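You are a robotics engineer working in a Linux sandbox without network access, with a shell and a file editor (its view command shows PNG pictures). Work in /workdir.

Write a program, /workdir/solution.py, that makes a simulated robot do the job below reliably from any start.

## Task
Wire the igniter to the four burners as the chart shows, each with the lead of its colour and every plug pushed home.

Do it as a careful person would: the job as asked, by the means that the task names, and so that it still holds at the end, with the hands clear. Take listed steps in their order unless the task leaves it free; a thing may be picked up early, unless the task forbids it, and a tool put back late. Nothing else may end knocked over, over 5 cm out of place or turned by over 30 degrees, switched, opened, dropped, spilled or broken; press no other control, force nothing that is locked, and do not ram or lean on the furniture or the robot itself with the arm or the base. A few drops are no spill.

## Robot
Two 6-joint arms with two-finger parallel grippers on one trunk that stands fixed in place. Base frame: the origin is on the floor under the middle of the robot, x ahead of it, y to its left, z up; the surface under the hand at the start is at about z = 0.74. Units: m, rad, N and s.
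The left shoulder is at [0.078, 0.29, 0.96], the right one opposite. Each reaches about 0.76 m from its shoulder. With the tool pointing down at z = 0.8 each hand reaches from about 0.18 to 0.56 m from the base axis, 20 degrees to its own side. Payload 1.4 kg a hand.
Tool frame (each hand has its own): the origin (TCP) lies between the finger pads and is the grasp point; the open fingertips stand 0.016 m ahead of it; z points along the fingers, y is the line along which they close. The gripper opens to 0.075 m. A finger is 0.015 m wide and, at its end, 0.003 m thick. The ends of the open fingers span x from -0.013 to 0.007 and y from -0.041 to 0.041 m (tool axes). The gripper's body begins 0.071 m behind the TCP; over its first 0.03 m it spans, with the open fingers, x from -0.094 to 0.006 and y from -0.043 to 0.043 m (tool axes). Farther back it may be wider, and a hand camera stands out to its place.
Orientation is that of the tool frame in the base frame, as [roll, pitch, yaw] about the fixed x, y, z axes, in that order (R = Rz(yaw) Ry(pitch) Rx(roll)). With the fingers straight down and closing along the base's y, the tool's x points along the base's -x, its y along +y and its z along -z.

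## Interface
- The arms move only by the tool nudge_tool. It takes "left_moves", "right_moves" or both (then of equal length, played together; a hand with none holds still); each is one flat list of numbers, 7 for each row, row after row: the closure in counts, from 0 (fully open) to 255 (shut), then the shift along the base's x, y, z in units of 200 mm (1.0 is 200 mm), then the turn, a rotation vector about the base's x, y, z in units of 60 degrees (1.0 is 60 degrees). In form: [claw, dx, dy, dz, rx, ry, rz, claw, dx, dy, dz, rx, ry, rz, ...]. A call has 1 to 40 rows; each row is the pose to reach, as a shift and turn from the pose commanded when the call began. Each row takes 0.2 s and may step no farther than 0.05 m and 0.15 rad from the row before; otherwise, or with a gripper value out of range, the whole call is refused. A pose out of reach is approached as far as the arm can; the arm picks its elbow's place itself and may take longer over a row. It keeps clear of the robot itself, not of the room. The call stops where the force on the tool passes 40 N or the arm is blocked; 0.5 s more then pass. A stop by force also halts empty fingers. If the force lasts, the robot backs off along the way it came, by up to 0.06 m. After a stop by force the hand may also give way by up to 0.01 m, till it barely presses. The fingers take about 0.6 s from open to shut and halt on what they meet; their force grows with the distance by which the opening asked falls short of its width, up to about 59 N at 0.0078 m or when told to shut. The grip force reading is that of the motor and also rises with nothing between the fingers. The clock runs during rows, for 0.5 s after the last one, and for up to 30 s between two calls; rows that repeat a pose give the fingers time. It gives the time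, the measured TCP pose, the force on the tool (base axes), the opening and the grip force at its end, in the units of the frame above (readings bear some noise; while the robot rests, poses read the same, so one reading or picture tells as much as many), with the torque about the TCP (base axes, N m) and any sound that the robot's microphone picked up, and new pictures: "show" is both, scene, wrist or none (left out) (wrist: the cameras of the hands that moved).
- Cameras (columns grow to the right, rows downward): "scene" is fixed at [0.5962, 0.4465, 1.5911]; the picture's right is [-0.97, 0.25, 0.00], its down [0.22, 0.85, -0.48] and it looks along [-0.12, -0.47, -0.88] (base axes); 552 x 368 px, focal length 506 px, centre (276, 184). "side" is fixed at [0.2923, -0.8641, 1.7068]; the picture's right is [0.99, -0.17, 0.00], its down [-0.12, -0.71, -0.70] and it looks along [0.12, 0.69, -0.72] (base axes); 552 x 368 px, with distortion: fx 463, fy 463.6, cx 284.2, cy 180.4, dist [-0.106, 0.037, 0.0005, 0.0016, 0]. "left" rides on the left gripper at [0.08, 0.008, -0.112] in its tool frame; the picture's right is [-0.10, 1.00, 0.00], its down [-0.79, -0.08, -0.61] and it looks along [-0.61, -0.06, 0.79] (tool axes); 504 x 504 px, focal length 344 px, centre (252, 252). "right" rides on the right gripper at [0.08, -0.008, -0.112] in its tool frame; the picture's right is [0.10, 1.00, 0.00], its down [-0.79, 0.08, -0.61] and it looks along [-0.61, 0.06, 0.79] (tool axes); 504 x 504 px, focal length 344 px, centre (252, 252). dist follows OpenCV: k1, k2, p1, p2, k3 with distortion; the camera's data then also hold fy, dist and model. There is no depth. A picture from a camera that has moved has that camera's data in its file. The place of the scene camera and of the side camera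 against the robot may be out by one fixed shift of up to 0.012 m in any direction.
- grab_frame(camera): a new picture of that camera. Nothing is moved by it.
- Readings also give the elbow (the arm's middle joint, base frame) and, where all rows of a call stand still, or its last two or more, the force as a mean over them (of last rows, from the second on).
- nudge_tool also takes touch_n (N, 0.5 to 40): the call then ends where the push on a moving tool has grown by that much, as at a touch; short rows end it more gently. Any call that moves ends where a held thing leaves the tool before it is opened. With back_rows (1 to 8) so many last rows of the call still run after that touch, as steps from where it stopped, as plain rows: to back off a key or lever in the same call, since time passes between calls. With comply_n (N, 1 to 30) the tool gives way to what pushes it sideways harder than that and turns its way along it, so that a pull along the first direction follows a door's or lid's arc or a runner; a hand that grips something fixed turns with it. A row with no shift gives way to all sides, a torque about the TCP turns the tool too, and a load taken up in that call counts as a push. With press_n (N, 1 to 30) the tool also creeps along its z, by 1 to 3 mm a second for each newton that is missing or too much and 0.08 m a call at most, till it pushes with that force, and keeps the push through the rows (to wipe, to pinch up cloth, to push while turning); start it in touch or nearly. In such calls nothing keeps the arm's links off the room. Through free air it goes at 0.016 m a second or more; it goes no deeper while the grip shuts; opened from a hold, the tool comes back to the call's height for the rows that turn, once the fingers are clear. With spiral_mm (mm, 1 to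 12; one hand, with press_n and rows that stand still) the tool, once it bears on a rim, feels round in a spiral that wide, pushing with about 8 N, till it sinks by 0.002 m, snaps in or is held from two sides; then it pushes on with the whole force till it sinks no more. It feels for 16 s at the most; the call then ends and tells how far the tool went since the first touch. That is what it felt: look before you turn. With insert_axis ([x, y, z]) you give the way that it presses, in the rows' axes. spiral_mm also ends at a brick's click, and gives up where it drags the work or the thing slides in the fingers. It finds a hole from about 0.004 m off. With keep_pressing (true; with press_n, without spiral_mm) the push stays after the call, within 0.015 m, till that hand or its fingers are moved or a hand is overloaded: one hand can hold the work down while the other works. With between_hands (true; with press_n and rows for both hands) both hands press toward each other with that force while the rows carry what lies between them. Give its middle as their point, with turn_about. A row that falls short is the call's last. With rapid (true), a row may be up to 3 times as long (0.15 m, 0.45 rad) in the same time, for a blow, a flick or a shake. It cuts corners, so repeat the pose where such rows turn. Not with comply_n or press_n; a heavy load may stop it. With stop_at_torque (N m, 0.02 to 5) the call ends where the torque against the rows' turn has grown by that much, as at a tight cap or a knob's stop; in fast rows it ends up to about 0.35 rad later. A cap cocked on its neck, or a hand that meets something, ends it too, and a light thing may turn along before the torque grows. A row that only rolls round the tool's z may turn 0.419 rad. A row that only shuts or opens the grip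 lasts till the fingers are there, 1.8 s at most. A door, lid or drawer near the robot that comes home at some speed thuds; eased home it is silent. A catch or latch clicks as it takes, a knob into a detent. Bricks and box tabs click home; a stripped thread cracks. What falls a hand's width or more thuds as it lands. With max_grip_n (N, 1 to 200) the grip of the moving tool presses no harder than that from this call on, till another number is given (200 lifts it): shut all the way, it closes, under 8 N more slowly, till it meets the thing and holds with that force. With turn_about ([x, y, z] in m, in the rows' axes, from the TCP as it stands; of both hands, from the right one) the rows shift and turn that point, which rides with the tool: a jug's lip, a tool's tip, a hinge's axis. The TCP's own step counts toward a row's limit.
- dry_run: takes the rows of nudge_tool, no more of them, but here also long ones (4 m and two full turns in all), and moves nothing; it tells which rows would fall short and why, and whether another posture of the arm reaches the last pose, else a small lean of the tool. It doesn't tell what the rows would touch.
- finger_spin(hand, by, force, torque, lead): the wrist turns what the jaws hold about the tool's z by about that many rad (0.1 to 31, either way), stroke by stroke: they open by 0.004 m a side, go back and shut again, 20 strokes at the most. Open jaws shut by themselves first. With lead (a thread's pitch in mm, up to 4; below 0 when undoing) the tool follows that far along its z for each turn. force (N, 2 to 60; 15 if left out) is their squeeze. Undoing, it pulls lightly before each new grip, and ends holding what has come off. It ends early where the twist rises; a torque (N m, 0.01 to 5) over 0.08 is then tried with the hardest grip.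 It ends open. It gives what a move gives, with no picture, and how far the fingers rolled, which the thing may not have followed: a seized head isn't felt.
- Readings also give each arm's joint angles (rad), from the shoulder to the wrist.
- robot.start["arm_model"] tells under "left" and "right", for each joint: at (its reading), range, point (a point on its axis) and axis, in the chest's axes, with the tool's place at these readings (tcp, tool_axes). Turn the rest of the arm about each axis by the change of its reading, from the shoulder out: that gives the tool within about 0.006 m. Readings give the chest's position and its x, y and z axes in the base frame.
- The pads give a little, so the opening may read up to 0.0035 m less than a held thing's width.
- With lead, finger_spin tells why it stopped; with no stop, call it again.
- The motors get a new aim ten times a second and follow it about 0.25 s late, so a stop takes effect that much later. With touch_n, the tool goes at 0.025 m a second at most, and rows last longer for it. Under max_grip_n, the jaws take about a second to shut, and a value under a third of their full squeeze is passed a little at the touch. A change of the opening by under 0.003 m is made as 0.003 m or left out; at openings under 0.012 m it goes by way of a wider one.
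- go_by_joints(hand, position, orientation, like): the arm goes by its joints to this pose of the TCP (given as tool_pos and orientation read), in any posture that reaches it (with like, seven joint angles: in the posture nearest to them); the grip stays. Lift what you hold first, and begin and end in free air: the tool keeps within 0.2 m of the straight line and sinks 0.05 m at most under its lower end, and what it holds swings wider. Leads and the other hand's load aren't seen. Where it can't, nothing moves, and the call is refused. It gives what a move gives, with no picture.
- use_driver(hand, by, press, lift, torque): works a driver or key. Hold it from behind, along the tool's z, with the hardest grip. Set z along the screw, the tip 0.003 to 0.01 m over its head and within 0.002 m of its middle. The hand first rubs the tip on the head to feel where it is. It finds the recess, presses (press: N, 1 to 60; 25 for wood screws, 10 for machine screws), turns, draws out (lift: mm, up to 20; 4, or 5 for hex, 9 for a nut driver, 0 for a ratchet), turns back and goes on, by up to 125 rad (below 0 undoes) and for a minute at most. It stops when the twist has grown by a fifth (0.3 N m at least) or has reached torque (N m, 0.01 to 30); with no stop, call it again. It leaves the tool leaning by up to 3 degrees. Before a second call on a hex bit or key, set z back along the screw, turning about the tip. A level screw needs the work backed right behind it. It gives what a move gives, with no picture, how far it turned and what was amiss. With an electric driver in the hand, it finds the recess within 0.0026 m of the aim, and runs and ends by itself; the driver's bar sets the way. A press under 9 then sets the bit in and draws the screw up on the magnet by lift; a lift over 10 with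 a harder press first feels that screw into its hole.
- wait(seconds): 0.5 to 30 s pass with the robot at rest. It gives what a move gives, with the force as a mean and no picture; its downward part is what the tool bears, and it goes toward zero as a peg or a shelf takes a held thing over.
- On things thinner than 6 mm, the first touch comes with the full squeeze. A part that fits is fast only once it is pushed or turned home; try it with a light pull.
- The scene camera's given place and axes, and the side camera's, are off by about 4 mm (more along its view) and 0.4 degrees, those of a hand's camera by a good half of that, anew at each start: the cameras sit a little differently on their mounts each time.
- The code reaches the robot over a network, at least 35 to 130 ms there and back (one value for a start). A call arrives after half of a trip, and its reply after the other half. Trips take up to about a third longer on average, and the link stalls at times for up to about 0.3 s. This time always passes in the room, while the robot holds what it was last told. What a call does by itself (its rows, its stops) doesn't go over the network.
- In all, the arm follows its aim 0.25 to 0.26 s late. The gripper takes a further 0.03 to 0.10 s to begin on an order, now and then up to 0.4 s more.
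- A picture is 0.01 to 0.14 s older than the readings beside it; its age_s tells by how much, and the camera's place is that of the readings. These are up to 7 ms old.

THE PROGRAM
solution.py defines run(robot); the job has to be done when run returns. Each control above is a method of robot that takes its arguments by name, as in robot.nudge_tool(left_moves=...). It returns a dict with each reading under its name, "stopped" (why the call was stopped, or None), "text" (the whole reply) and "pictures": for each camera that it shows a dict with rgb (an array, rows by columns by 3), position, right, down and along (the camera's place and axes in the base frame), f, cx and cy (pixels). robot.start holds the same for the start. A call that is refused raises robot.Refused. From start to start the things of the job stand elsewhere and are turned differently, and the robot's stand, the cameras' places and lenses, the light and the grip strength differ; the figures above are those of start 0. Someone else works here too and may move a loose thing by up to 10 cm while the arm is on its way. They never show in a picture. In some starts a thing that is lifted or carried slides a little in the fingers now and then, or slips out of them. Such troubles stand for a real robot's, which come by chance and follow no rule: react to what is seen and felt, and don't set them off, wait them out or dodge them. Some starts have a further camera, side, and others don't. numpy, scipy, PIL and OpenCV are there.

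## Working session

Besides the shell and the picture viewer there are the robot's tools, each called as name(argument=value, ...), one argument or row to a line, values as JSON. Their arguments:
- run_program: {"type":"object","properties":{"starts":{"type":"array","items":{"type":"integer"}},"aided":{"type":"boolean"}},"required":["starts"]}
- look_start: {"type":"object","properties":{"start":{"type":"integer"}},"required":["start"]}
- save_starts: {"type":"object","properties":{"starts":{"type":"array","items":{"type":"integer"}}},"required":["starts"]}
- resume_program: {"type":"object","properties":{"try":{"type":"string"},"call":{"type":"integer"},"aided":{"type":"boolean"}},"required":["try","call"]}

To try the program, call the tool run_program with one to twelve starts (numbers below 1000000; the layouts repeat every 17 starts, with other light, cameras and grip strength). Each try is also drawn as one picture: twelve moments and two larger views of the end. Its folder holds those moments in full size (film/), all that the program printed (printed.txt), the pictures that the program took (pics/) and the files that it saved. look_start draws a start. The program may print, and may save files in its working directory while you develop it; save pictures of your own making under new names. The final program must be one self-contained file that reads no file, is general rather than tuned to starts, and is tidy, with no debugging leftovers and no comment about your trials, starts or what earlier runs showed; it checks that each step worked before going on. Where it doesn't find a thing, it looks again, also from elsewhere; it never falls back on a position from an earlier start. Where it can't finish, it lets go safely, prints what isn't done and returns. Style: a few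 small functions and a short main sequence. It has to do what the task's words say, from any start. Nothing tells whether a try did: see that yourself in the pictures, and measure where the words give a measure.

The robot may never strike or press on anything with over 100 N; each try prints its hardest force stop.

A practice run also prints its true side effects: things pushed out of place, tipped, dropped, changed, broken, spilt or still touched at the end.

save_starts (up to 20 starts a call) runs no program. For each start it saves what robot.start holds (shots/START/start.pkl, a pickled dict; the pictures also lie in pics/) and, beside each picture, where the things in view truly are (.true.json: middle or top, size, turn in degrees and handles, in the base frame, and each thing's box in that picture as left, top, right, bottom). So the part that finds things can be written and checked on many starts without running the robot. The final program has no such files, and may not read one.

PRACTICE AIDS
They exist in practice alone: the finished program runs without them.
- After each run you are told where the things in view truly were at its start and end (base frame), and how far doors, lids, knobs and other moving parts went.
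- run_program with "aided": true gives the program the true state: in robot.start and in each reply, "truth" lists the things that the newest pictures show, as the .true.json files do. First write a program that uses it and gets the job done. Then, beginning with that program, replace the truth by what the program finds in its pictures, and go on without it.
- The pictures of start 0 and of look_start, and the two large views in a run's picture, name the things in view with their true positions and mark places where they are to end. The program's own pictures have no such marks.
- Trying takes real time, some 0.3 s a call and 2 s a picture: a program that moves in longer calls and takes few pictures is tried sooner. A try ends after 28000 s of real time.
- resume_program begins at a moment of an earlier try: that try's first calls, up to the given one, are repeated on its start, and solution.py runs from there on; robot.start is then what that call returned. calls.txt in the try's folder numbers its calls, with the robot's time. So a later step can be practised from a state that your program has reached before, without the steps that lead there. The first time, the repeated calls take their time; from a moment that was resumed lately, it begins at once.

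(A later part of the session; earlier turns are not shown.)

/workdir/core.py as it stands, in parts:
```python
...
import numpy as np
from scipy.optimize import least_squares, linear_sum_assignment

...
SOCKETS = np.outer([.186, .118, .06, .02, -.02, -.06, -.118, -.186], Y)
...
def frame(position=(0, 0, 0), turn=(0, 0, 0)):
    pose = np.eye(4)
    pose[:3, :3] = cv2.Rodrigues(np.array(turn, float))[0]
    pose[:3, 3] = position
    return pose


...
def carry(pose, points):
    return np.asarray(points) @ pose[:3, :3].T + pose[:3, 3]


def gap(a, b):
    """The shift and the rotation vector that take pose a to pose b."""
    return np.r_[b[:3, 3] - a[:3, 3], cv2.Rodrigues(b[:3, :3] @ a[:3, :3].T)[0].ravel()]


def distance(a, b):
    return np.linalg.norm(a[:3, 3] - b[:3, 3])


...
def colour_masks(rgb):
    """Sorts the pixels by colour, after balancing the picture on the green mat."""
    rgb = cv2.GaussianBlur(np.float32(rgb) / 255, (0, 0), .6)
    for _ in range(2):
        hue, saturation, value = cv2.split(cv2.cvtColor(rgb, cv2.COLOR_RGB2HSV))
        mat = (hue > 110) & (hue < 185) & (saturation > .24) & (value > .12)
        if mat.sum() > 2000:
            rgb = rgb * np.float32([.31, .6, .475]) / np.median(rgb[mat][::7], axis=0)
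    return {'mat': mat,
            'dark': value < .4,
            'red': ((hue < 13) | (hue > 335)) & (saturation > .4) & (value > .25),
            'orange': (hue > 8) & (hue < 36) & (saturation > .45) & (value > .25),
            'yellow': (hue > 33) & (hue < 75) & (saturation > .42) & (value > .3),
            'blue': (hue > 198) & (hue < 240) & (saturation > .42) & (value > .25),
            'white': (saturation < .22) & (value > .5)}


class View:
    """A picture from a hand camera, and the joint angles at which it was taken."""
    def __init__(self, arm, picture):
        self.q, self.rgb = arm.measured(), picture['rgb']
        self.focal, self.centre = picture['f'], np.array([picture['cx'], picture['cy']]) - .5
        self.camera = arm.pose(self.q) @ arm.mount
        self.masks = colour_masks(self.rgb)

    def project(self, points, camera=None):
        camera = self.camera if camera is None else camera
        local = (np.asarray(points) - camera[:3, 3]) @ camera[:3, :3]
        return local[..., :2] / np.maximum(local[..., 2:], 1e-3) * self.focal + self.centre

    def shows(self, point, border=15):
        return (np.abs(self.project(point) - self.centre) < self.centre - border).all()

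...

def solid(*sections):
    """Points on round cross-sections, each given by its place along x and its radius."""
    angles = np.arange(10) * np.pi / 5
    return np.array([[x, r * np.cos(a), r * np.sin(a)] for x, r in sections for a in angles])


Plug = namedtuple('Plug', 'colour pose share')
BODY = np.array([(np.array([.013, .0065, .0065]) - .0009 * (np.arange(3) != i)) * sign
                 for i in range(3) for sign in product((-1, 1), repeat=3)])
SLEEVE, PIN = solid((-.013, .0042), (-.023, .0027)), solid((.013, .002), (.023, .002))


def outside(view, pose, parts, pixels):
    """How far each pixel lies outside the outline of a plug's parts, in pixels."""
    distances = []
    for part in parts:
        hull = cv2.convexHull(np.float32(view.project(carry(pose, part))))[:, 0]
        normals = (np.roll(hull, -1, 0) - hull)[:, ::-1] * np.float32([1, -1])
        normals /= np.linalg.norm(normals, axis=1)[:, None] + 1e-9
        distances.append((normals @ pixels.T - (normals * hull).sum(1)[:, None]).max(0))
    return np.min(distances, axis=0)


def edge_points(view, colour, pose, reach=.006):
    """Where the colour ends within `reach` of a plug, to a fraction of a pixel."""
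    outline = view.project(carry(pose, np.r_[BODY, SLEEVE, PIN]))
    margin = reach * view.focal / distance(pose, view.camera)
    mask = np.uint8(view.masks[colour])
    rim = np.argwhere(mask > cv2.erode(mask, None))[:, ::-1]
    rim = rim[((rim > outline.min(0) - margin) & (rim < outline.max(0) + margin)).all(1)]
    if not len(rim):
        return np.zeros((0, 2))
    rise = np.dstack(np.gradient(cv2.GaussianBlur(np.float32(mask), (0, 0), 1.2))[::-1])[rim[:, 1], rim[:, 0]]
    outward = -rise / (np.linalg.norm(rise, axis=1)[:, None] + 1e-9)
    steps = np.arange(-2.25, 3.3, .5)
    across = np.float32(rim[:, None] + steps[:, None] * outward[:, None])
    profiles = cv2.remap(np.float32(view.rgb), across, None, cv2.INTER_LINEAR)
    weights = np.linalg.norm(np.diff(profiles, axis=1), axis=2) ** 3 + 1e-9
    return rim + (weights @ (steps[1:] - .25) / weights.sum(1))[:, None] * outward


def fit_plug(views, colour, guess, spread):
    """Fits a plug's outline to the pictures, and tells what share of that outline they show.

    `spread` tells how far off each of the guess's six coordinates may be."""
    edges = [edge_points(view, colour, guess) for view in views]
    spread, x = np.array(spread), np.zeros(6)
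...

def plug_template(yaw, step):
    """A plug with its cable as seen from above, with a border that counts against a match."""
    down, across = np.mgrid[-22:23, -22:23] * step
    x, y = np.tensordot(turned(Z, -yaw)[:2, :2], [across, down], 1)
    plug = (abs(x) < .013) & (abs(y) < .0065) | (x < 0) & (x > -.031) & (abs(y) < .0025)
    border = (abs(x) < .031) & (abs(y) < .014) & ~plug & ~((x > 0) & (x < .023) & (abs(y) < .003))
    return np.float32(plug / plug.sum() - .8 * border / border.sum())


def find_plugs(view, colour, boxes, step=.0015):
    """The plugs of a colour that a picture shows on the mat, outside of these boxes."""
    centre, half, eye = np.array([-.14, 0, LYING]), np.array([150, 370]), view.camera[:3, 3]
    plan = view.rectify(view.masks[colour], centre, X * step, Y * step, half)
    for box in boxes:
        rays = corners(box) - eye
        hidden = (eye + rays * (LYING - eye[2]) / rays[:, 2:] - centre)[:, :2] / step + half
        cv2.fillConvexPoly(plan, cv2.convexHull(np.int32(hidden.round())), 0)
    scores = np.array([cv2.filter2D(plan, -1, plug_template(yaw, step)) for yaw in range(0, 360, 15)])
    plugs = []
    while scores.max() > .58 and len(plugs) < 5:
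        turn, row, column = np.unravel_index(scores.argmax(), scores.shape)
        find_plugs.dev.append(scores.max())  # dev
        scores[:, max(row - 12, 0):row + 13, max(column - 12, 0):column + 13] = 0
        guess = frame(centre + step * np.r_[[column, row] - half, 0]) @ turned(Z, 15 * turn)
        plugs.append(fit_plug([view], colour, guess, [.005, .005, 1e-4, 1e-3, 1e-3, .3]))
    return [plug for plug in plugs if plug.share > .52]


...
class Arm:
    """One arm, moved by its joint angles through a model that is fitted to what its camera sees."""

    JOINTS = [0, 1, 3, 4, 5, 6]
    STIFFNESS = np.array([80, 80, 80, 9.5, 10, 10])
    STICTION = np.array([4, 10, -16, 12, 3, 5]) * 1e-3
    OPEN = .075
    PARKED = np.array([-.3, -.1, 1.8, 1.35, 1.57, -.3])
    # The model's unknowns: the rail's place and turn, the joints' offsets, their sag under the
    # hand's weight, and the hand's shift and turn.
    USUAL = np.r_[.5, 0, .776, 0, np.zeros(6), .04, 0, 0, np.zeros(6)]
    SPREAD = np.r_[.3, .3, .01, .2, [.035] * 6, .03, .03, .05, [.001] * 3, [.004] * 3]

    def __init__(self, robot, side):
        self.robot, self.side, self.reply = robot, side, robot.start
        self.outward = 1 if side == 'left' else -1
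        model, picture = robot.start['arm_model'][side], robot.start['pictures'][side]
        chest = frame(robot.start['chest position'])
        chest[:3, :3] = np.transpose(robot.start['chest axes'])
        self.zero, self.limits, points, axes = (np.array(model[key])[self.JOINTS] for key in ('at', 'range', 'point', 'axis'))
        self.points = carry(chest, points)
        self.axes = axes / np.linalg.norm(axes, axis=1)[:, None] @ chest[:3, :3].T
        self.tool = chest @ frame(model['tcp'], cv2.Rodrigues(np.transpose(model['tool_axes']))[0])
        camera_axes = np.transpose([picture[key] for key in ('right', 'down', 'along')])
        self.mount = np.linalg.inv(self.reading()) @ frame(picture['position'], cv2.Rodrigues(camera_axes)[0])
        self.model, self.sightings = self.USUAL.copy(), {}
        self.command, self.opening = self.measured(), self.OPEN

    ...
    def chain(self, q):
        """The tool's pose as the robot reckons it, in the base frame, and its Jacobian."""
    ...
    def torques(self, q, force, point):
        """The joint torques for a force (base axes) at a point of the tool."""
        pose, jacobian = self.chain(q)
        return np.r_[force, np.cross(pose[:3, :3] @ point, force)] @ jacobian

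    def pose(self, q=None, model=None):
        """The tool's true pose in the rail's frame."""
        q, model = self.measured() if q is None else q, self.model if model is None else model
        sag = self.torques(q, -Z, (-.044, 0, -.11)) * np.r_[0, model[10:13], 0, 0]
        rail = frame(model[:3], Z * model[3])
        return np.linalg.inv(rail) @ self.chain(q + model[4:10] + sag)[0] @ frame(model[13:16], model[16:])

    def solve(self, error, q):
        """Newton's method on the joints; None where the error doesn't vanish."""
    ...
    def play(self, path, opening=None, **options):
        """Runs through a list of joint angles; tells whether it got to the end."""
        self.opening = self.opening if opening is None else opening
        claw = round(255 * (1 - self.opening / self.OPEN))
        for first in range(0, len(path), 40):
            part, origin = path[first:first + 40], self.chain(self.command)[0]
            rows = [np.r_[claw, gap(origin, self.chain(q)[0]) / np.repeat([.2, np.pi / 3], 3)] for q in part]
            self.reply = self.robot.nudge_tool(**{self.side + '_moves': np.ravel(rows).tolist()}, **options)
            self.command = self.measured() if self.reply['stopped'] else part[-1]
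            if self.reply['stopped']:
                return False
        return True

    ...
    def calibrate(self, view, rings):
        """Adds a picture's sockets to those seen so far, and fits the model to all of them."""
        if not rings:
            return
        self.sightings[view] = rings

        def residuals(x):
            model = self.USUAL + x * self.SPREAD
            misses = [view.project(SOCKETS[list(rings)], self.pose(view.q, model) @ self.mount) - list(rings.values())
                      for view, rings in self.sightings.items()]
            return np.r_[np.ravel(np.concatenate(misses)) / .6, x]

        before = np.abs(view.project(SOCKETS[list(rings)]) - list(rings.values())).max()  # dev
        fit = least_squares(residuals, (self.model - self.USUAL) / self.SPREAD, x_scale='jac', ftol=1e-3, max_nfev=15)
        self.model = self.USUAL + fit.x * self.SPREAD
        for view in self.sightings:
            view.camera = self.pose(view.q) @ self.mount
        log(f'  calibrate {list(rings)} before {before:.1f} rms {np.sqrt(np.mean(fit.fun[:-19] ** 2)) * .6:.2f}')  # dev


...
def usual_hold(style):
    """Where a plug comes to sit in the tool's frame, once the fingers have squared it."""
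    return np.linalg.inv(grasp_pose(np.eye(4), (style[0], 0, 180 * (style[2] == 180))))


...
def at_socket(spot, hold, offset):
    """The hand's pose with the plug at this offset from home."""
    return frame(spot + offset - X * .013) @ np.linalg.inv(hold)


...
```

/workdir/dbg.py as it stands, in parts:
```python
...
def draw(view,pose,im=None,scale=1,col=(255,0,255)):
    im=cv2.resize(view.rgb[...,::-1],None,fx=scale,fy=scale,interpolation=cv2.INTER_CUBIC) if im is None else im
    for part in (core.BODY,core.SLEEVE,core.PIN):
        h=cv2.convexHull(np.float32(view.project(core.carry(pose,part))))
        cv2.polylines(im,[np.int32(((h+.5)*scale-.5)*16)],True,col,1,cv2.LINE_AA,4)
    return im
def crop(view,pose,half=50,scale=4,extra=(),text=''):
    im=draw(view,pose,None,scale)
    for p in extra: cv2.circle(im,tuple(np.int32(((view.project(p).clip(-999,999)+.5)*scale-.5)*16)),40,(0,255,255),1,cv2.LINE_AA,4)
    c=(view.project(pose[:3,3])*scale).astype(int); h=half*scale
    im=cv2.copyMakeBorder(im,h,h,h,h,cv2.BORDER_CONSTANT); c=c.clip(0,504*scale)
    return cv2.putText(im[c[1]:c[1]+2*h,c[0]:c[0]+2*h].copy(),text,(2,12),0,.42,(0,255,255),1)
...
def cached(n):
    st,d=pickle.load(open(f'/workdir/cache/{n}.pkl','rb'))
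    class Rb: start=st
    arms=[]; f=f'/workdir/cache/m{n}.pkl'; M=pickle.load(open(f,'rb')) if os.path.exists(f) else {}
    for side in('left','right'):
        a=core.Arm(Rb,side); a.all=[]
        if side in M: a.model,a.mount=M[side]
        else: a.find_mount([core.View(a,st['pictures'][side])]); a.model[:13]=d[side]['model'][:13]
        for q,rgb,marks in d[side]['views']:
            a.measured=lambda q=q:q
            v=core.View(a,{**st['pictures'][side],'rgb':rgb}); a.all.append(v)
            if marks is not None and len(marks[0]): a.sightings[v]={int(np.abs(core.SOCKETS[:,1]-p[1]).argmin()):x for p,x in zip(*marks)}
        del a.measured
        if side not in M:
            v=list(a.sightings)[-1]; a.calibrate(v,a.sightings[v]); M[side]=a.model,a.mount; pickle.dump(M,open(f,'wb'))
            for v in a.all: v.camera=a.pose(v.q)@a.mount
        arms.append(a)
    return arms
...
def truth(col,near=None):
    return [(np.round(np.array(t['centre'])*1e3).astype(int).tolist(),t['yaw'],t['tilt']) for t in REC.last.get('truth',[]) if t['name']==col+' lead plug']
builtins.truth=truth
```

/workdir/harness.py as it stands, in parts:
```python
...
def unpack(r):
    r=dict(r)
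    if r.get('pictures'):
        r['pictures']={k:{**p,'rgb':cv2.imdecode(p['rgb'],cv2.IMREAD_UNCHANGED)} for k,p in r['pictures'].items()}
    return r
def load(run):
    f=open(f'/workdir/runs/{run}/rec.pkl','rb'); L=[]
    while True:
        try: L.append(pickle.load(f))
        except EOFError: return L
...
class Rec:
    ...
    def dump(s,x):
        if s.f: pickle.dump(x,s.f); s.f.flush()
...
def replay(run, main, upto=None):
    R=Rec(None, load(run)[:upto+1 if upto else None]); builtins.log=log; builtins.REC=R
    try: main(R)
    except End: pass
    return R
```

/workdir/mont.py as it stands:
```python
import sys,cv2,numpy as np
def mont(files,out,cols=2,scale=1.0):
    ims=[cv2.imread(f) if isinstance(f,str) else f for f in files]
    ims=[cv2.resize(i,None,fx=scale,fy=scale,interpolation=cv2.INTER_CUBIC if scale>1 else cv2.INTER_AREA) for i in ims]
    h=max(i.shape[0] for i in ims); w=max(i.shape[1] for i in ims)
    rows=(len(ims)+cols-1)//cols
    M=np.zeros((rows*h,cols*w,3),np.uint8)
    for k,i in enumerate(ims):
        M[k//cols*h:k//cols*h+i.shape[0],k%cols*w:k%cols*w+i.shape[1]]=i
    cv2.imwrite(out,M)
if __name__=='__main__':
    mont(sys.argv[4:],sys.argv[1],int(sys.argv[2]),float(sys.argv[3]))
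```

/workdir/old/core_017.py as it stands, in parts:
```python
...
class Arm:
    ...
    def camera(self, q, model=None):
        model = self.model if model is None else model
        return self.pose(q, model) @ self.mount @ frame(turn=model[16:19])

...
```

```bash
cd /workdir && cat > t6.py <<'E'
from dbg import *
from core import *
import sys
D=pickle.load(open('cache/D.pkl','rb'))
G={'k':(6,.05),'d':(6,.005),'b':(6,.005),'g':(6,.02),'t':(3,.005),'r':(3,.05),'w':(3,.03),'f':(1,.01),'x':(3,.003)}
def fit(ds,mode):
    a=Arm.__new__(Arm); a.__dict__.update(ds[0]); V=ds[1]
    tq=[a.torques(v[0],-Z,(-.044,0,-.11)) for v in V]
    def un(e):
        d={};i=0
        for k,(n,s) in G.items():
            d[k]=e[i:i+n]*s if k in mode else np.zeros(n); i+=n*(k in mode)
        return d
    def res(x):
        m=a.USUAL+x[:19]*a.SPREAD; d=un(x[19:]); out=[]
        S=SOCKETS+np.outer([1,1,0,0,0,0,1,1],d['x']*[1,0,1])+np.outer([1,1,0,0,0,0,-1,-1],d['x']*Y)
        for (q,dr,f,c,r),t in zip(V,tq):
            dq=m[4:10]+t*(np.r_[0,m[10:13],0,0]+d['k'])+d['d']*dr+d['b']*np.tanh(t/.005)+d['g']*(q-[.5,.5,1.6,.8,1.6,.5])
            C=np.linalg.inv(frame(m[:3],Z*m[3]+d['w']))@a.chain(q+dq)[0]@frame(m[13:16]+d['t'],m[16:]+d['r'])@a.mount
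            l=(S[list(r)]-C[:3,3])@C[:3,:3]; out.append((l[:,:2]/l[:,2:]*f*(1+d['f'])+c-list(r.values())).ravel())
        return np.r_[np.concatenate(out)/.3,x]
    n=sum(G[k][0] for k in mode)
    s=least_squares(res,np.r_[(a.model-a.USUAL)/a.SPREAD,np.zeros(n)],x_scale='jac',ftol=1e-3,max_nfev=20); d=un(s.x[19:])
    return f"{mode:4} {a.side[0]} rms {np.sqrt(np.mean(s.fun[:-len(s.x)]**2))*.3:.2f} cost {s.cost:.0f} "+' '.join(k+str((d[k]*1e3).round(1)) for k in mode)+f' {(a.USUAL+s.x[:19]*a.SPREAD)[:4].round(4)}'
if __name__=='__main__':
  for mode in sys.argv[1:]:
    for ds in D: print(fit(ds,mode))
E
python t6.py k d b g w f x
```

```text
k    l rms 0.58 cost 193 k[  0.   -9.1  10.9 -23.2  88.2  -0.1] [ 0.4649 -0.0044  0.7707 -0.0102]
k    r rms 0.59 cost 185 k[  0.   -3.3 -23.3   3.6 118.6  -0. ] [0.486  0.0021 0.7664 0.0038]
k    l rms 0.62 cost 220 k[ -0.  -13.2 -17.4   0.2  18.3   0.2] [ 0.5167  0.0013  0.7747 -0.0005]
k    r rms 0.88 cost 427 k[ -0.  -40.5  23.6 -16.1 -69.   -0.1] [ 0.5236  0.0033  0.7695 -0.0003]
d    l rms 0.13 cost 15 d[-2.1 -1.  -0.1 -1.  -0.6 -0.6] [ 0.4707 -0.0091  0.7706 -0.012 ]
d    r rms 0.10 cost 13 d[-2.5 -0.3 -0.2 -0.3 -0.  -0.5] [0.4884 0.0038 0.7614 0.0016]
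d    l rms 0.21 cost 29 d[-2.5 -0.1  0.5 -0.3  0.3 -1.2] [ 0.518   0.0002  0.773  -0.0001]
d    r rms 0.28 cost 53 d[-2.1 -0.5 -0.8  0.5 -0.3 -1. ] [0.5209 0.0024 0.7694 0.0017]
b    l rms 0.37 cost 85 b[ 0.  -0.2  0.3  0.6  7.2 -0.1] [ 0.4649 -0.0037  0.7721 -0.0043]
b    r rms 0.38 cost 83 b[-0.  -0.4  0.7 -1.4  6.3 -0. ] [ 0.4865  0.0016  0.7693 -0.0021]
b    l rms 0.39 cost 92 b[ 0.  -0.3  0.2  0.9  6.1 -0.4] [0.5186 0.0009 0.7773 0.0044]
b    r rms 0.77 cost 326 b[-0.   0.3 -0.2  0.3  5.5  0.9] [ 0.5253  0.0034  0.7713 -0.0047]
g    l rms 0.35 cost 84 g[ -9.  -26.1  -3.8 -11.4 -12.8   3.2] [ 0.4663 -0.0049  0.7667 -0.0035]
g    r rms 0.33 cost 75 g[-23.5 -31.5  -4.5 -15.4 -14.4  -2.8] [ 0.4871  0.0021  0.7533 -0.0127]
g    l rms 0.40 cost 107 g[-11.7 -38.9  -2.6  -8.   -9.9   2.6] [ 0.5216 -0.0008  0.7677  0.0054]
g    r rms 0.69 cost 276 g[ -4.9 -46.9   5.7   4.4  -3.4   7.8] [ 0.5283  0.0061  0.7641 -0.0009]
w    l rms 0.57 cost 190 w[10.  -0.1 -0.2] [ 0.4651 -0.0043  0.7649 -0.0093]
w    r rms 0.60 cost 189 w[2.7 0.  0.1] [0.4868 0.0026 0.7703 0.0037]
w    l rms 0.62 cost 219 w[ 4.  0. -0.] [0.5164 0.0013 0.7709 0.    ]
w    r rms 0.87 cost 416 w[13.3 -0.   0.1] [0.5248 0.0035 0.7826 0.0019]
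f    l rms 0.58 cost 196 f[-3.1] [ 0.4653 -0.0043  0.7718 -0.0097]
f    r rms 0.59 cost 185 f[-6.8] [0.4867 0.002  0.7674 0.0024]
f    l rms 0.61 cost 213 f[-7.2] [0.5169 0.0017 0.7745 0.0003]
f    r rms 0.85 cost 407 f[-12.6] [ 0.5241  0.0026  0.7685 -0.0016]
x    l rms 0.53 cost 162 x[ 0.1  0.7 -0.3] [ 0.4663 -0.0045  0.7725 -0.0091]
x    r rms 0.57 cost 175 x[ 0.3  0.7 -0.3] [0.4869 0.0016 0.7674 0.0018]
x    l rms 0.60 cost 207 x[-0.3  0.4  0.1] [0.5175 0.001  0.7736 0.0005]
x    r rms 0.88 cost 422 x[-0.6 -0.   0.3] [ 0.524   0.0035  0.7685 -0.0001]
```

```bash
cd /workdir && python t6.py db dk dg dt dr dx dbtr | cut -c1-200
```

```text
db   l rms 0.10 cost 10 d[-1.7 -0.8 -0.3 -0.5 -0.2 -0.1] b[ 0.   0.4 -0.1  0.6  2.6 -0. ] [ 0.4692 -0.0079  0.7704 -0.009 ]
db   r rms 0.08 cost 8 d[-2.  -0.1 -0.4 -0.1  0.4  0.2] b[-0.   0.5  0.  -1.1  2.6  0. ] [ 0.4886  0.0031  0.7629 -0.0008]
db   l rms 0.08 cost 7 d[-1.7 -0.2  0.4 -0.5  0.8  0.2] b[0.  0.  0.1 0.8 4.2 0.1] [ 0.5197 -0.0002  0.7732  0.003 ]
db   r rms 0.08 cost 7 d[-1.9 -0.8 -0.4 -0.7  0.3 -0.1] b[ 0.   0.2  0.2  0.1  4.5 -0.2] [ 0.5246  0.0033  0.7698 -0.001 ]
dk   l rms 0.12 cost 13 d[-2.1 -1.1 -0.1 -1.2 -0.6 -0.6] k[  0.  -18.4 -36.6 -20.8  46.6  -0. ] [ 0.4708 -0.0091  0.7699 -0.0124]
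dk   r rms 0.10 cost 12 d[-2.5 -0.2 -0.2 -0.2 -0.  -0.5] k[ -0.  -29.5   2.6  22.6  25.1   0. ] [0.4882 0.0037 0.7609 0.0015]
dk   l rms 0.19 cost 25 d[-2.6  0.   0.4 -0.3  0.4 -1.3] k[ -0.  -23.6  26.    6.2  97.    0.1] [ 0.5179  0.0003  0.7717 -0.0006]
dk   r rms 0.27 cost 50 d[-2.1 -0.5 -1.1  0.8 -0.3 -1.2] k[  0.  -19.6  -0.1  56.8  74.2  -0.1] [0.5205 0.0022 0.7685 0.0017]
dg   l rms 0.07 cost 6 d[-2.5 -0.6  0.3 -0.9 -0.4 -0.3] g[ 8.  -0.2 -0.9  0.7 -5.6  1.2] [ 0.4682 -0.008   0.7699 -0.0151]
dg   r rms 0.06 cost 4 d[-2.6  0.1 -1.  -0.1  0.3 -0. ] g[ 8.8 -4.  -3.  -8.1 -4.1  1.4] [0.4854 0.0018 0.7661 0.0035]
dg   l rms 0.10 cost 8 d[-2.4  0.2 -0.1  0.2  0.5 -0.3] g[  2.3 -11.9  -3.6  -7.6 -11.9  -2.1] [0.5164 0.0009 0.7719 0.0003]
dg   r rms 0.15 cost 16 d[-2.1 -0.2 -2.1  0.8 -0.1 -0.7] g[ -3.6 -19.9  -2.5 -12.7 -13.6  -2.8] [ 0.5211  0.0028  0.7657 -0.0013]
dt   l rms 0.12 cost 12 d[-2.1 -1.  -0.3 -0.9 -0.7 -0.5] t[-1.  -1.2 -2.6] [ 0.47   -0.0091  0.7709 -0.012 ]
dt   r rms 0.09 cost 9 d[-2.4 -0.1  0.2  0.6 -0.2 -0.4] t[-0.6 -0.5 -3.7] [0.486  0.0033 0.7614 0.0001]
dt   l rms 0.20 cost 25 d[-2.5 -0.   0.4 -0.3  0.2 -1.1] t[-0.2  0.3 -3.1] [ 0.5178  0.0002  0.7734 -0.0003]
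dt   r rms 0.26 cost 41 d[-2.1 -0.5 -1.1  0.6 -0.5 -0.8] t[-1.6  0.7 -5.4] [0.5205 0.0026 0.77   0.0019]
dr   l rms 0.13 cost 15 d[-2.1 -1.1 -0.1 -1.  -0.6 -0.6] r[ 2.1 -0.1  6.4] [ 0.4707 -0.0091  0.7705 -0.0121]
dr   r rms 0.10 cost 12 d[-2.5 -0.3 -0.4 -0.5 -0.  -0.4] r[-5.8  2.2 12.4] [0.4888 0.0035 0.7612 0.0018]
dr   l rms 0.20 cost 27 d[-2.5 -0.1  0.5 -0.3  0.3 -1.1] r[  8.3   1.6 -11.8] [ 0.5179  0.0005  0.7724 -0.0001]
dr   r rms 0.27 cost 52 d[-2.1 -0.5 -0.9  0.6 -0.4 -1. ] r[-3.   3.6 -4.8] [0.5209 0.0023 0.7692 0.0016]
dx   l rms 0.13 cost 15 d[-2.1 -1.1 -0.1 -1.  -0.6 -0.5] x[-0.1  0.   0.1] [ 0.4707 -0.0091  0.7704 -0.012 ]
dx   r rms 0.10 cost 13 d[-2.5 -0.3 -0.2 -0.3 -0.  -0.5] x[-0.   0.1  0. ] [0.4885 0.0038 0.7611 0.0015]
dx   l rms 0.19 cost 25 d[-2.4 -0.2  0.8 -0.5  0.3 -1.1] x[-0.   0.3 -0. ] [0.5189 0.0001 0.7722 0.0005]
dx   r rms 0.26 cost 47 d[-2.1 -0.6 -0.5  0.2 -0.3 -0.9] x[-0.1  0.4  0.1] [0.5219 0.0025 0.7682 0.0011]
dbtr l rms 0.09 cost 6 d[-1.7 -0.7 -0.5 -0.4 -0.3  0. ] b[ 0.   0.4 -0.   0.6  2.7 -0. ] t[-1.5 -2.1 -2.3] r[ -0.9  -1.8 -20.7] [ 0.4685 -0.0079  0.7707 -0.0088]
dbtr r rms 0.07 cost 7 d[-2.1 -0.  -0.   0.4  0.1 -0. ] b[-0.   0.5  0.  -1.1  1.5  0. ] t[-0.7 -0.6 -2.6] r[-2.   2.1 -4.8] [ 0.4869  0.0029  0.7623 -0.0008]
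dbtr l rms 0.08 cost 5 d[-1.6 -0.2  0.4 -0.6  0.7  0.4] b[0.  0.1 0.1 0.8 4.1 0.1] t[-1.  -0.6 -1.2] r[ 5.7 -3.7 -8.1] [ 0.5196 -0.0001  0.773   0.0026]
dbtr r rms 0.07 cost 5 d[-1.9 -0.8 -0.5 -0.7  0.3 -0.1] b[ 0.   0.2  0.2  0.1  4.3 -0.1] t[-1.5  1.1 -1.6] r[ 2.4 -2.5  1.9] [ 0.5245  0.0035  0.7705 -0.0006]
```

```bash
cd /workdir && cat > t7.py <<'E'
from dbg import *
import harness
ims=[]
for run,ns in(('019_start0',(43,49,52,103,106,181)),('019_start9',None)):
    L=harness.load(run)
    if ns is None: ns=[i for i,l in enumerate(L) if l[2].get('pictures') and i>36 and any(.009<l[2][s+'_gripper_width']<.013 for s in l[2]['pictures'] if s in('left','right'))]; print(ns); ns=ns[:4]+ns[-2:]
    for n in ns:
        r=harness.unpack(L[n][2]); p=list(r['pictures'].values())[0]['rgb']; c=232 if 'left' in r['pictures'] else 272
        im=p[125:235,c-15:c+35+20] if 0 else p[125:235,205:300]
        m=core.colour_masks(p); w=(m['white']|m['red']|m['blue'])[125:235,205:300]
        a=cv2.resize(im[...,::-1],None,fx=2.6,fy=2.6,interpolation=cv2.INTER_CUBIC); b=cv2.resize(np.uint8(w)*255,None,fx=2.6,fy=2.6,interpolation=cv2.INTER_NEAREST)
        ims.append(np.vstack([a,np.dstack([b]*3)]))
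mont(ims,'v/a.png',6)
E
python t7.py
```

```text
[49, 52, 76, 79, 85, 91, 97, 103, 109, 151, 154, 194, 197]
```

View /workdir/v/a.png

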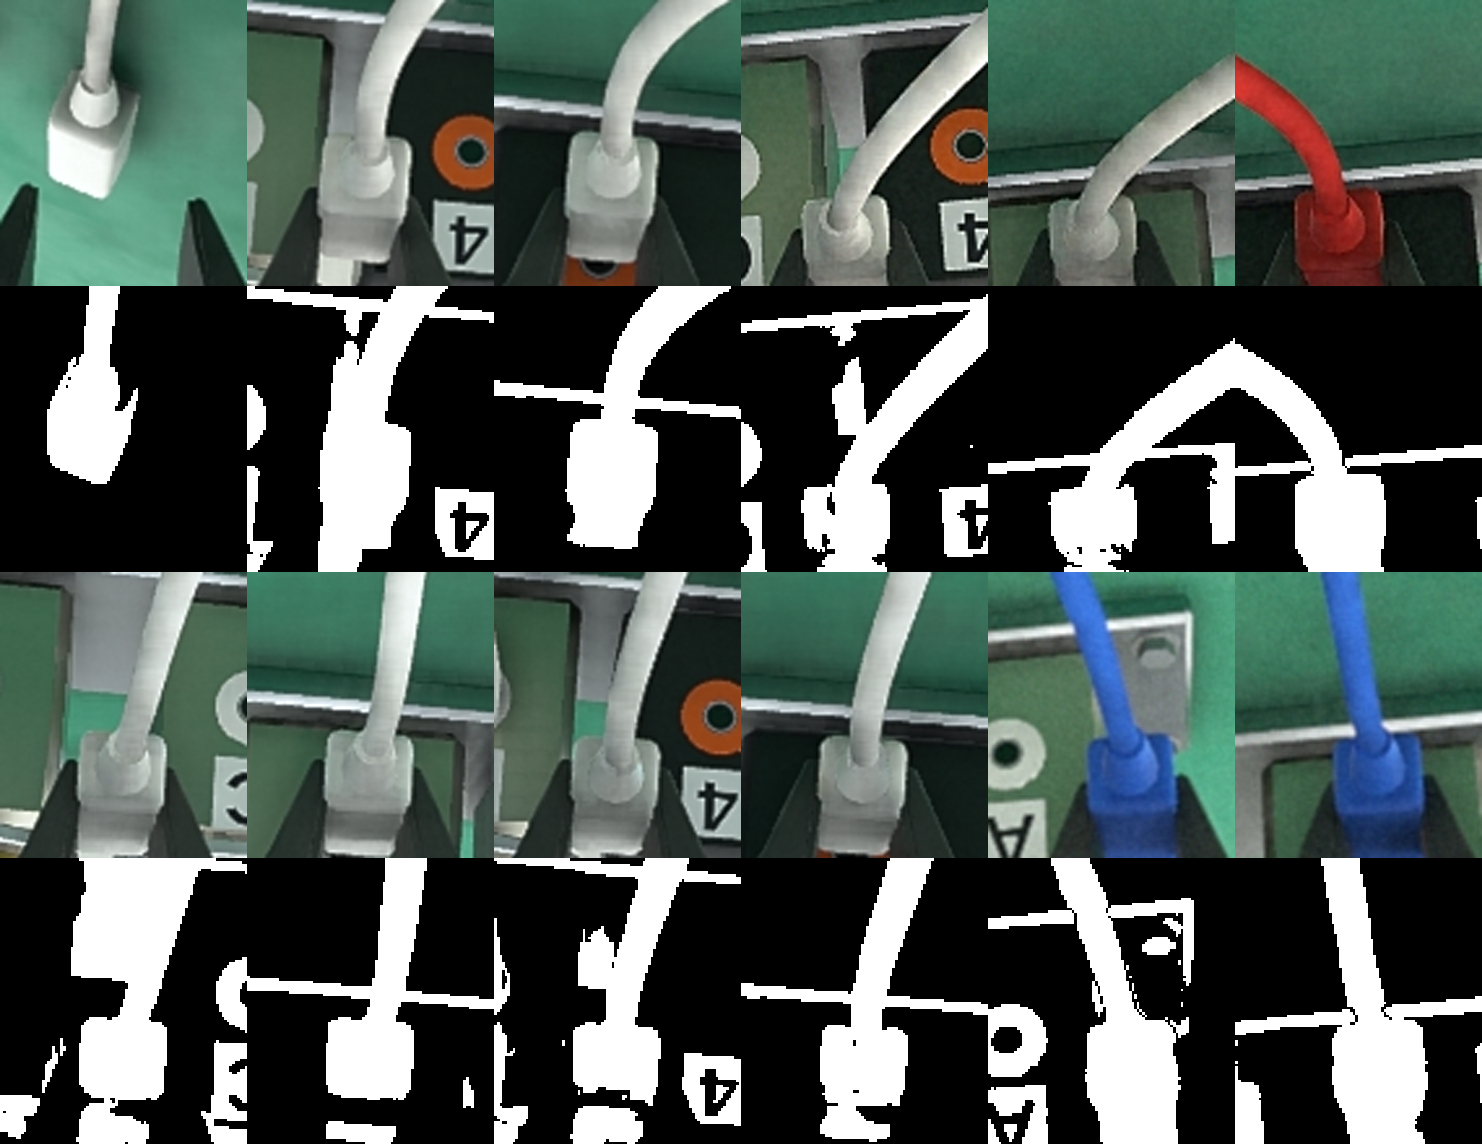

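```bash
cd /workdir && cp core.py old/core_019.py && python - <<'E'
s=open('part1.py').read()
a=s.index("def solid("); b=s.index("def plug_template")
s=s[:a]+'''Plug = namedtuple('Plug', 'colour pose share')
BODY = np.array([(np.array([.013, .0065, .0065]) - .0009 * (np.arange(3) != i)) * sign
                 for i in range(3) for sign in product((-1, 1), repeat=3)])


def outline(view, pose):
    return cv2.convexHull(np.float32(view.project(carry(pose, BODY))))[:, 0]


def edges_near(view, colour, pose, reach=.007):
    """Edges near a plug with its colour on the inner side: their places and outward normals."""
    hull, margin = outline(view, pose), reach * view.focal / distance(pose, view.camera)
    points = view.edges[((view.edges > hull.min(0) - margin) & (view.edges < hull.max(0) + margin)).all(1)]
    slopes = view.slopes[points[:, 1], points[:, 0]]
    normals = slopes[range(len(points)), np.linalg.norm(slopes, axis=2).argmax(1)]
    points, normals = np.r_[points, points], np.r_[normals, -normals]
    normals /= np.linalg.norm(normals, axis=1)[:, None]
    steps = np.arange(-2.25, 2.3, .5)
    across = (points[:, None] + steps[:, None] * normals[:, None]).clip(0, 2 * view.centre)
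    profiles = np.stack([map_coordinates(view.rgb[..., i], across.T[::-1], float, order=1).T for i in range(3)], axis=2)
    weights = np.linalg.norm(np.diff(profiles, axis=1), axis=2) ** 3 + 1e-9
    points = points + (weights @ (steps[1:] - .25) / weights.sum(1))[:, None] * normals
    inner = view.masks['pale' if colour == 'white' else colour][tuple(across[:, 0].round().astype(int).T[::-1])]
    return points[inner], normals[inner]


def fit_plug(view, colour, guess, spread):
    """Fits a plug's outline to a picture, and tells what share of that outline the picture shows.

    `spread` tells how far off each of the guess's six coordinates may be."""
    points, outward = edges_near(view, colour, guess)
    spread, x = np.array(spread), np.zeros(6)
    steps = np.repeat([1e-4, 5e-3], 3) / spread

    def pose(x):
        return guess @ frame(*np.split(x * spread, 2))

    def misses(x):
        hull = outline(view, pose(x))
        normals = (np.roll(hull, -1, 0) - hull)[:, ::-1] * [1, -1]
        normals /= np.linalg.norm(normals, axis=1)[:, None] + 1e-9
        beyond = points @ normals.T - (normals * hull).sum(1)
        return beyond.max(1), (normals[beyond.argmax(1)] * outward).sum(1) > .85

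    for tolerance in (5, 4, 3, 2, 1.5, 1, 1, .7, .7, .7, .7):
        miss, alike = misses(x)
        slopes = np.transpose([(misses(x + step * unit)[0] - miss) / step for step, unit in zip(steps, np.eye(6))])
        weighted = slopes.T * alike / (1 + (miss / tolerance) ** 2) ** 2 / (2 * tolerance) ** 2
        x = x - np.linalg.solve(weighted @ slopes + np.eye(6), weighted @ miss + x)
    miss, alike = misses(x)
    return Plug(colour, pose(x), (alike & (np.abs(miss) < .8)).sum() / cv2.arcLength(outline(view, pose(x)), True))


'''+s[b:]
s=s.replace("fit_plug([view], colour, guess,","fit_plug(view, colour, guess,")
s=s.replace("from scipy.optimize","from scipy.ndimage import map_coordinates\nfrom scipy.optimize")
s=s.replace("""            'white': (saturation < .22) & (value > .5)}""","""            'white': (saturation < .22) & (value > .5),
            'pale': (saturation < .3) & (value > .36)}""")
s=s.replace("""        self.masks = colour_masks(self.rgb)
""","""        self.masks = colour_masks(self.rgb)
        smooth = cv2.GaussianBlur(np.float32(self.rgb), (0, 0), .8)
        dx, dy = (np.int16(cv2.Sobel(smooth, -1, *order)) for order in ((1, 0), (0, 1)))
        self.slopes = np.float32(np.stack([dx, dy], axis=-1))
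        self.edges = np.argwhere(cv2.Canny(dx, dy, 24, 40, L2gradient=True))[:, ::-1]
""")
s=s.replace("self.q, self.rgb = arm.measured(), picture['rgb']","self.q, self.rgb = arm.measured() + arm.slack * arm.PLAY, picture['rgb']")
open('part1.py','w').write(s)
s=open('part2.py').read()
s=s.replace("""    OPEN = .075
""","""    PLAY = np.array([.0018, 0, 0, 0, 0, 0])
    OPEN = .075
""")
s=s.replace("""    # hand's weight, and the hand's shift and turn.
    USUAL = np.r_[.5, 0, .776, 0, np.zeros(6), .04, 0, 0, np.zeros(6)]
    SPREAD = np.r_[.3, .3, .01, .2, [.035] * 6, .03, .03, .05, [.001] * 3, [.004] * 3]""","""    # hand's weight, the hand's shift and turn, and the play that this weight takes up in the wrist.
    USUAL = np.r_[.5, 0, .776, 0, np.zeros(6), .04, 0, 0, np.zeros(6), .0035]
    SPREAD = np.r_[.3, .3, .01, .2, [.035] * 6, .03, .03, .05, [.0015] * 3, [.004] * 3, .0015]""")
s=s.replace("""        sag = self.torques(q, -Z, (-.044, 0, -.11)) * np.r_[0, model[10:13], 0, 0]
""","""        load = self.torques(q, -Z, (-.044, 0, -.11))
        sag = np.r_[0, load[1:4] * model[10:13], np.tanh(load[4] / .005) * model[19], 0]
""").replace("model[16:])","model[16:19])").replace("fit.fun[:-19]","fit.fun[:-20]")
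s=s.replace("self.command, self.opening = self.measured(), self.OPEN","self.command, self.opening, self.slack = self.measured(), self.OPEN, 0")
s=s.replace("""            self.reply = self.robot.nudge_tool""","""            for turn in np.diff([q[0] for q in [self.command] + part]):
                self.slack = np.clip(self.slack - turn / .008, -1, 1)
            self.reply = self.robot.nudge_tool""")
open('part2.py','w').write(s)
s=open('dbg.py').read()
s=s.replace("(core.BODY,core.SLEEVE,core.PIN)","(core.BODY,np.array([[.013,0,0],[.023,0,0],[.023,0,1e-4]]))")
s=s.replace("if side in M: a.model,a.mount=M[side]","if side in M: a.model[:19],a.mount=M[side]")
open('dbg.py','w').write(s)
E
cat part1.py part2.py part3.py > core.py
cat > t8.py <<'E'
# re-fit the recorded close views with the new fit; poses come from the old replay
import importlib.util,sys,pickle,builtins,harness,numpy as np
harness.log=lambda *a:None
spec=importlib.util.spec_from_file_location('oc','old/core_019.py'); oc=importlib.util.module_from_spec(spec); spec.loader.exec_module(oc)
builtins.desc=lambda p:''; builtins.truth=lambda c:''; D=[]; last={}
t0=oc.take
def take(arm,plug,style): last.update(arm=arm,style=style); return t0(arm,plug,style)
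oc.take=take; oc.print=lambda *a:None
def show(v,p,tag):
    a=last['arm']
    if tag=='above': last['above']=p.pose
    g=a.pose(v.q)@oc.usual_hold(last['style']) if tag=='hold' else last['above']
    tr=[t for t in REC.last['truth'] if t['name']==p.colour+' lead plug']
    D.append(dict(n=REC.n,tag=tag,rgb=v.rgb,f=v.focal,c=v.centre,camera=v.camera,colour=p.colour,guess=g,truth=tr))
builtins.show=show
for r in('019_start0','019_start9'): harness.replay(r,oc.run,260)
pickle.dump(D,open('cache/close.pkl','wb'))
E
python t8.py; cat > t9.py <<'E'
from dbg import *
from core import *
class A:
    slack=0;PLAY=0;mount=np.eye(4)
    def measured(s): return 0
    def pose(s,q): return np.eye(4)
ims=[]
for d in pickle.load(open('cache/close.pkl','rb')):
    if d['tag']=='above': continue
    v=View(A(),dict(rgb=d['rgb'],f=d['f'],cx=d['c'][0]+.5,cy=d['c'][1]+.5)); v.camera=d['camera']
    p=fit_plug(v,d['colour'],d['guess'],[.003,.001,.003,.02,.05,.02] if d['tag']=='hold' else [.003,.003,.002,.1,.04,.1])
    e=np.linalg.inv(d['guess'])@p.pose
    t=max(d['truth'],key=lambda t:t['centre'][2])
    im=crop(v,p.pose,45,2,text=f"{d['n']} {d['tag']} {p.share:.2f}")
    cv2.putText(im,' '.join(f'{x*1e3:.1f}' for x in e[:3,3]),(2,160),0,.42,(0,255,255)); cv2.putText(im,f"p{np.degrees(np.arcsin(p.pose[2,0])):.1f} true {t['tilt']-90}",(2,175),0,.42,(0,255,255)); ims.append(im)
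mont(ims,'v/a.png',8)
E
python t9.py
```

```text
(no output)
```

View /workdir/v/a.png

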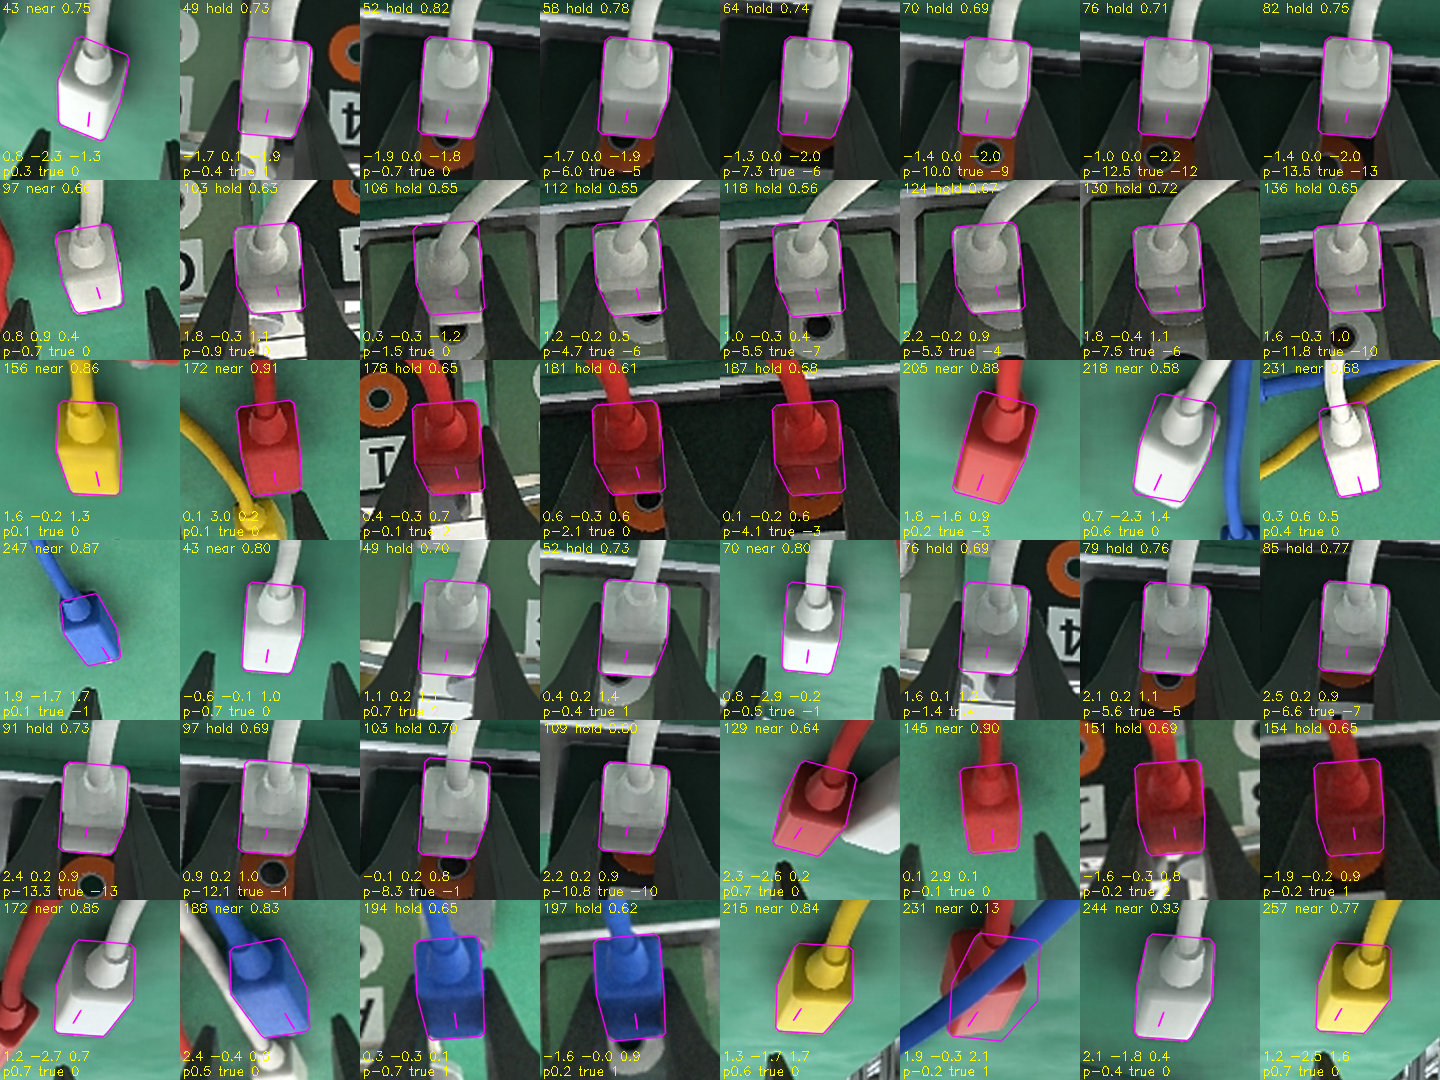

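```bash
cd /workdir && grep -B3 -A2 "hard.*snap\|heard" runs/019_start9/log.txt runs/019_start0/log.txt | grep -v "^--" | cut -d/ -f3- | cut -c9-150 | head -40; python - <<'E'
import sys; sys.path.insert(0,'/workdir')
from dbg import *
from core import *
a=cached(0)[0]; print(a.limits.T)
for n in (0,9,2,3):
  for a in cached(n):
    s=''
    for k in range(8):
        q=a.solve(lambda q: gap(a.pose(q), at_socket(SOCKETS[k],usual_hold((41,0,0)),0)), np.array((.3,.6,1.4,.9,1.57,0)))
        m=None if q is None else np.ptp(a.limits,axis=1)/2-np.abs(q-a.limits.mean(1))
        s+=' --' if q is None else f' {m.min():.2f}({m.argmin()})'
    print(n,a.side[0],a.model[:2].round(2),s, a.pose(a.PARKED)[:3,3])
E
```

```text
  hold (-0.4,0.1,2.1|y-0 p4 r-0) 0.64 w 0.0118 [([461, 111, 747], -32.0, 88), ([497, -117, 776], -90.0, 91)]
  aimed (-26.9,-0.4,-0.9|y-0 p0 r-0)
  light -3.7 (-16.7,-120.3,1.4|y-0 p0 r-1) [-5.1, -0.4, 2.4]
  [55] t=132.9 heard: snap
  hard 1.2 snap [0.1, -0.3, 0.0]
  pull -0.7 None [2.7, 0.1, 0.5]
survey y(-217,-191,-97) 1.10 b(-205,-253,-101) 1.08 y(-199,201,90) 0.98 b(-136,133,81) 1.01 r(-95,-196,-91) 0.94 r(-95,195,91) 0.93 w(-70,110,
  hold (-3.1,-0.2,1.3|y-1 p0 r1) 0.82 w 0.0118 [([439, 205, 747], 44.0, 90), ([498, 62, 776], -89.0, 91)]
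  aimed (-26.6,1.6,-0.1|y0 p0 r-0)
  light -6.6 (-19.6,60.7,0.8|y-0 p-1 r0) [-6.1, 0.7, 2.2]
  [157] t=393.5 heard: snap
  hard -1.7 snap [1.0, -1.0, 1.0]
  pull -4.1 None [3.8, -1.3, 1.2]
survey y(-199,201,90) 0.97 b(-137,132,77) 0.94 w(-111,182,76) 0.96 r(-86,202,73) 0.96
  hold (-2.9,0.0,1.2|y1 p6 r-0) 0.84 w 0.0118 [([496, 188, 777], -90.0, 91), ([333, -78, 746], 175.0, 90)]
  aimed (-28.1,-0.6,-0.7|y0 p0 r0)
  light -5.3 (-18.3,186.8,0.7|y-0 p-0 r0) [-3.2, 0.0, 0.7]
  [200] t=501.8 heard: snap
  hard -0.3 snap [2.0, -0.2, -0.6]
  pull -1.5 None [1.2, -0.5, 0.1]
survey y(-199,201,90) 1.00 r(-81,205,47) 0.72 w(-89,125,35) 1.14
  hold (1.5,-0.4,-0.5|y-0 p5 r1) 0.73 w 0.0117 [([381, 221, 746], -7.0, 90), ([447, 62, 779], -89.0, 87)]
  aimed (-26.4,-0.2,-0.1|y0 p0 r0)
  light -4.0 (-17.0,60.0,0.4|y0 p0 r0) [-4.2, -0.4, 0.7]
  [190] t=494.2 heard: snap
  hard 1.9 snap [2.8, -2.5, -3.0]
  pull -0.5 None [4.3, -0.7, -1.0]
survey y(-184,113,102) 1.06 b(-188,-101,-112) 0.87 w(-137,200,74) 1.02 b(-148,286,90) 1.01 r(-98,219,66) 1.07 w(-146,-74,-28) 1.13 y(-104,-268
[[-2.5831 -1.5359  0.0349 -1.5359  0.0349 -2.0595]
 [ 3.0194  2.0595  3.0543  1.5359  3.1067  2.0595]]
0 l [ 0.47 -0.  ]  0.77(2) 0.91(2) 1.09(2) 1.06(4) 1.02(4) 0.99(4) 0.96(4) -- [-0.2078  0.3758  0.2331]
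0 r [0.49 0.  ]  -- 0.94(3) 1.02(4) 1.05(4) 1.09(4) 1.13(4) 0.99(2) 0.85(2) [-0.2136 -0.3827  0.2325]
9 l [0.52 0.  ]  0.97(2) 1.11(2) 1.15(4) 1.11(4) 1.07(4) 1.04(4) 0.74(2) -- [-0.2531  0.3765  0.235 ]
9 r [ 0.52 -0.  ]  -- 0.71(2) 1.04(4) 1.07(4) 1.11(4) 1.15(4) 1.14(2) 1.00(2) [-0.2529 -0.3772  0.2351]
2 l [0.54 0.1 ]  0.99(2) 1.04(2) 1.13(2) 1.21(2) 1.19(4) 1.14(4) 1.09(4) 0.89(2) [-0.2617  0.2782  0.2331]
2 r [0.52 0.1 ]  -- -- -- 0.74(2) 1.03(1) 1.08(4) 1.13(4) 1.20(2) [-0.2576 -0.4761  0.2346]
3 l [ 0.46 -0.05]  0.82(2) 1.02(2) 1.04(4) 1.00(4) 0.98(4) 0.95(4) 0.59(2) -- [-0.1959  0.4219  0.2386]
3 r [ 0.47 -0.05]  0.92(2) 1.03(4) 1.08(4) 1.12(4) 1.06(2) 0.94(2) 0.81(2) 0.72(2) [-0.2177 -0.3241  0.2282]
```

```bash
cd /workdir && ls runs/019_start9 runs/019_start9/film; cat > sv.py <<'E'
# plan views of the surveys of a run: python sv.py run [indices]
import sys,harness,cv2,numpy as np
from mont import mont
L=harness.load(sys.argv[1]); ims=[]
for n in map(int,sys.argv[2:]):
    r=harness.unpack(L[n][2]); p=list(r['pictures'].values())[0]['rgb'][:300][::-1,::-1,::-1].copy(); ims.append(cv2.putText(p,str(n),(3,15),0,.5,(0,0,255),2))
mont(ims,'v/a.png',3)
E
python - <<'E'
import harness
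L=harness.load('019_start9'); print([i for i,l in enumerate(L) if l[2].get('pictures') and 200<i<260])
E
python sv.py 019_start9 205 208 229 231 120 123 2>&1 | tail -1
```

```text
runs/019_start9:
calls.txt
dbg.png
film
film.png
log.txt
pics
printed.txt
rec.pkl
solution.py

runs/019_start9/film:
00_0s.png
01_41s.png
02_84s.png
03_133s.png
04_193s.png
05_270s.png
06_340s.png
07_471s.png
08_658s.png
09_812s.png
10_953s.png
11_1099s.png
[207, 210, 213, 215, 223, 226, 229, 231, 236, 239, 242, 244, 249, 252, 255, 257]
IndexError: list index out of range
```

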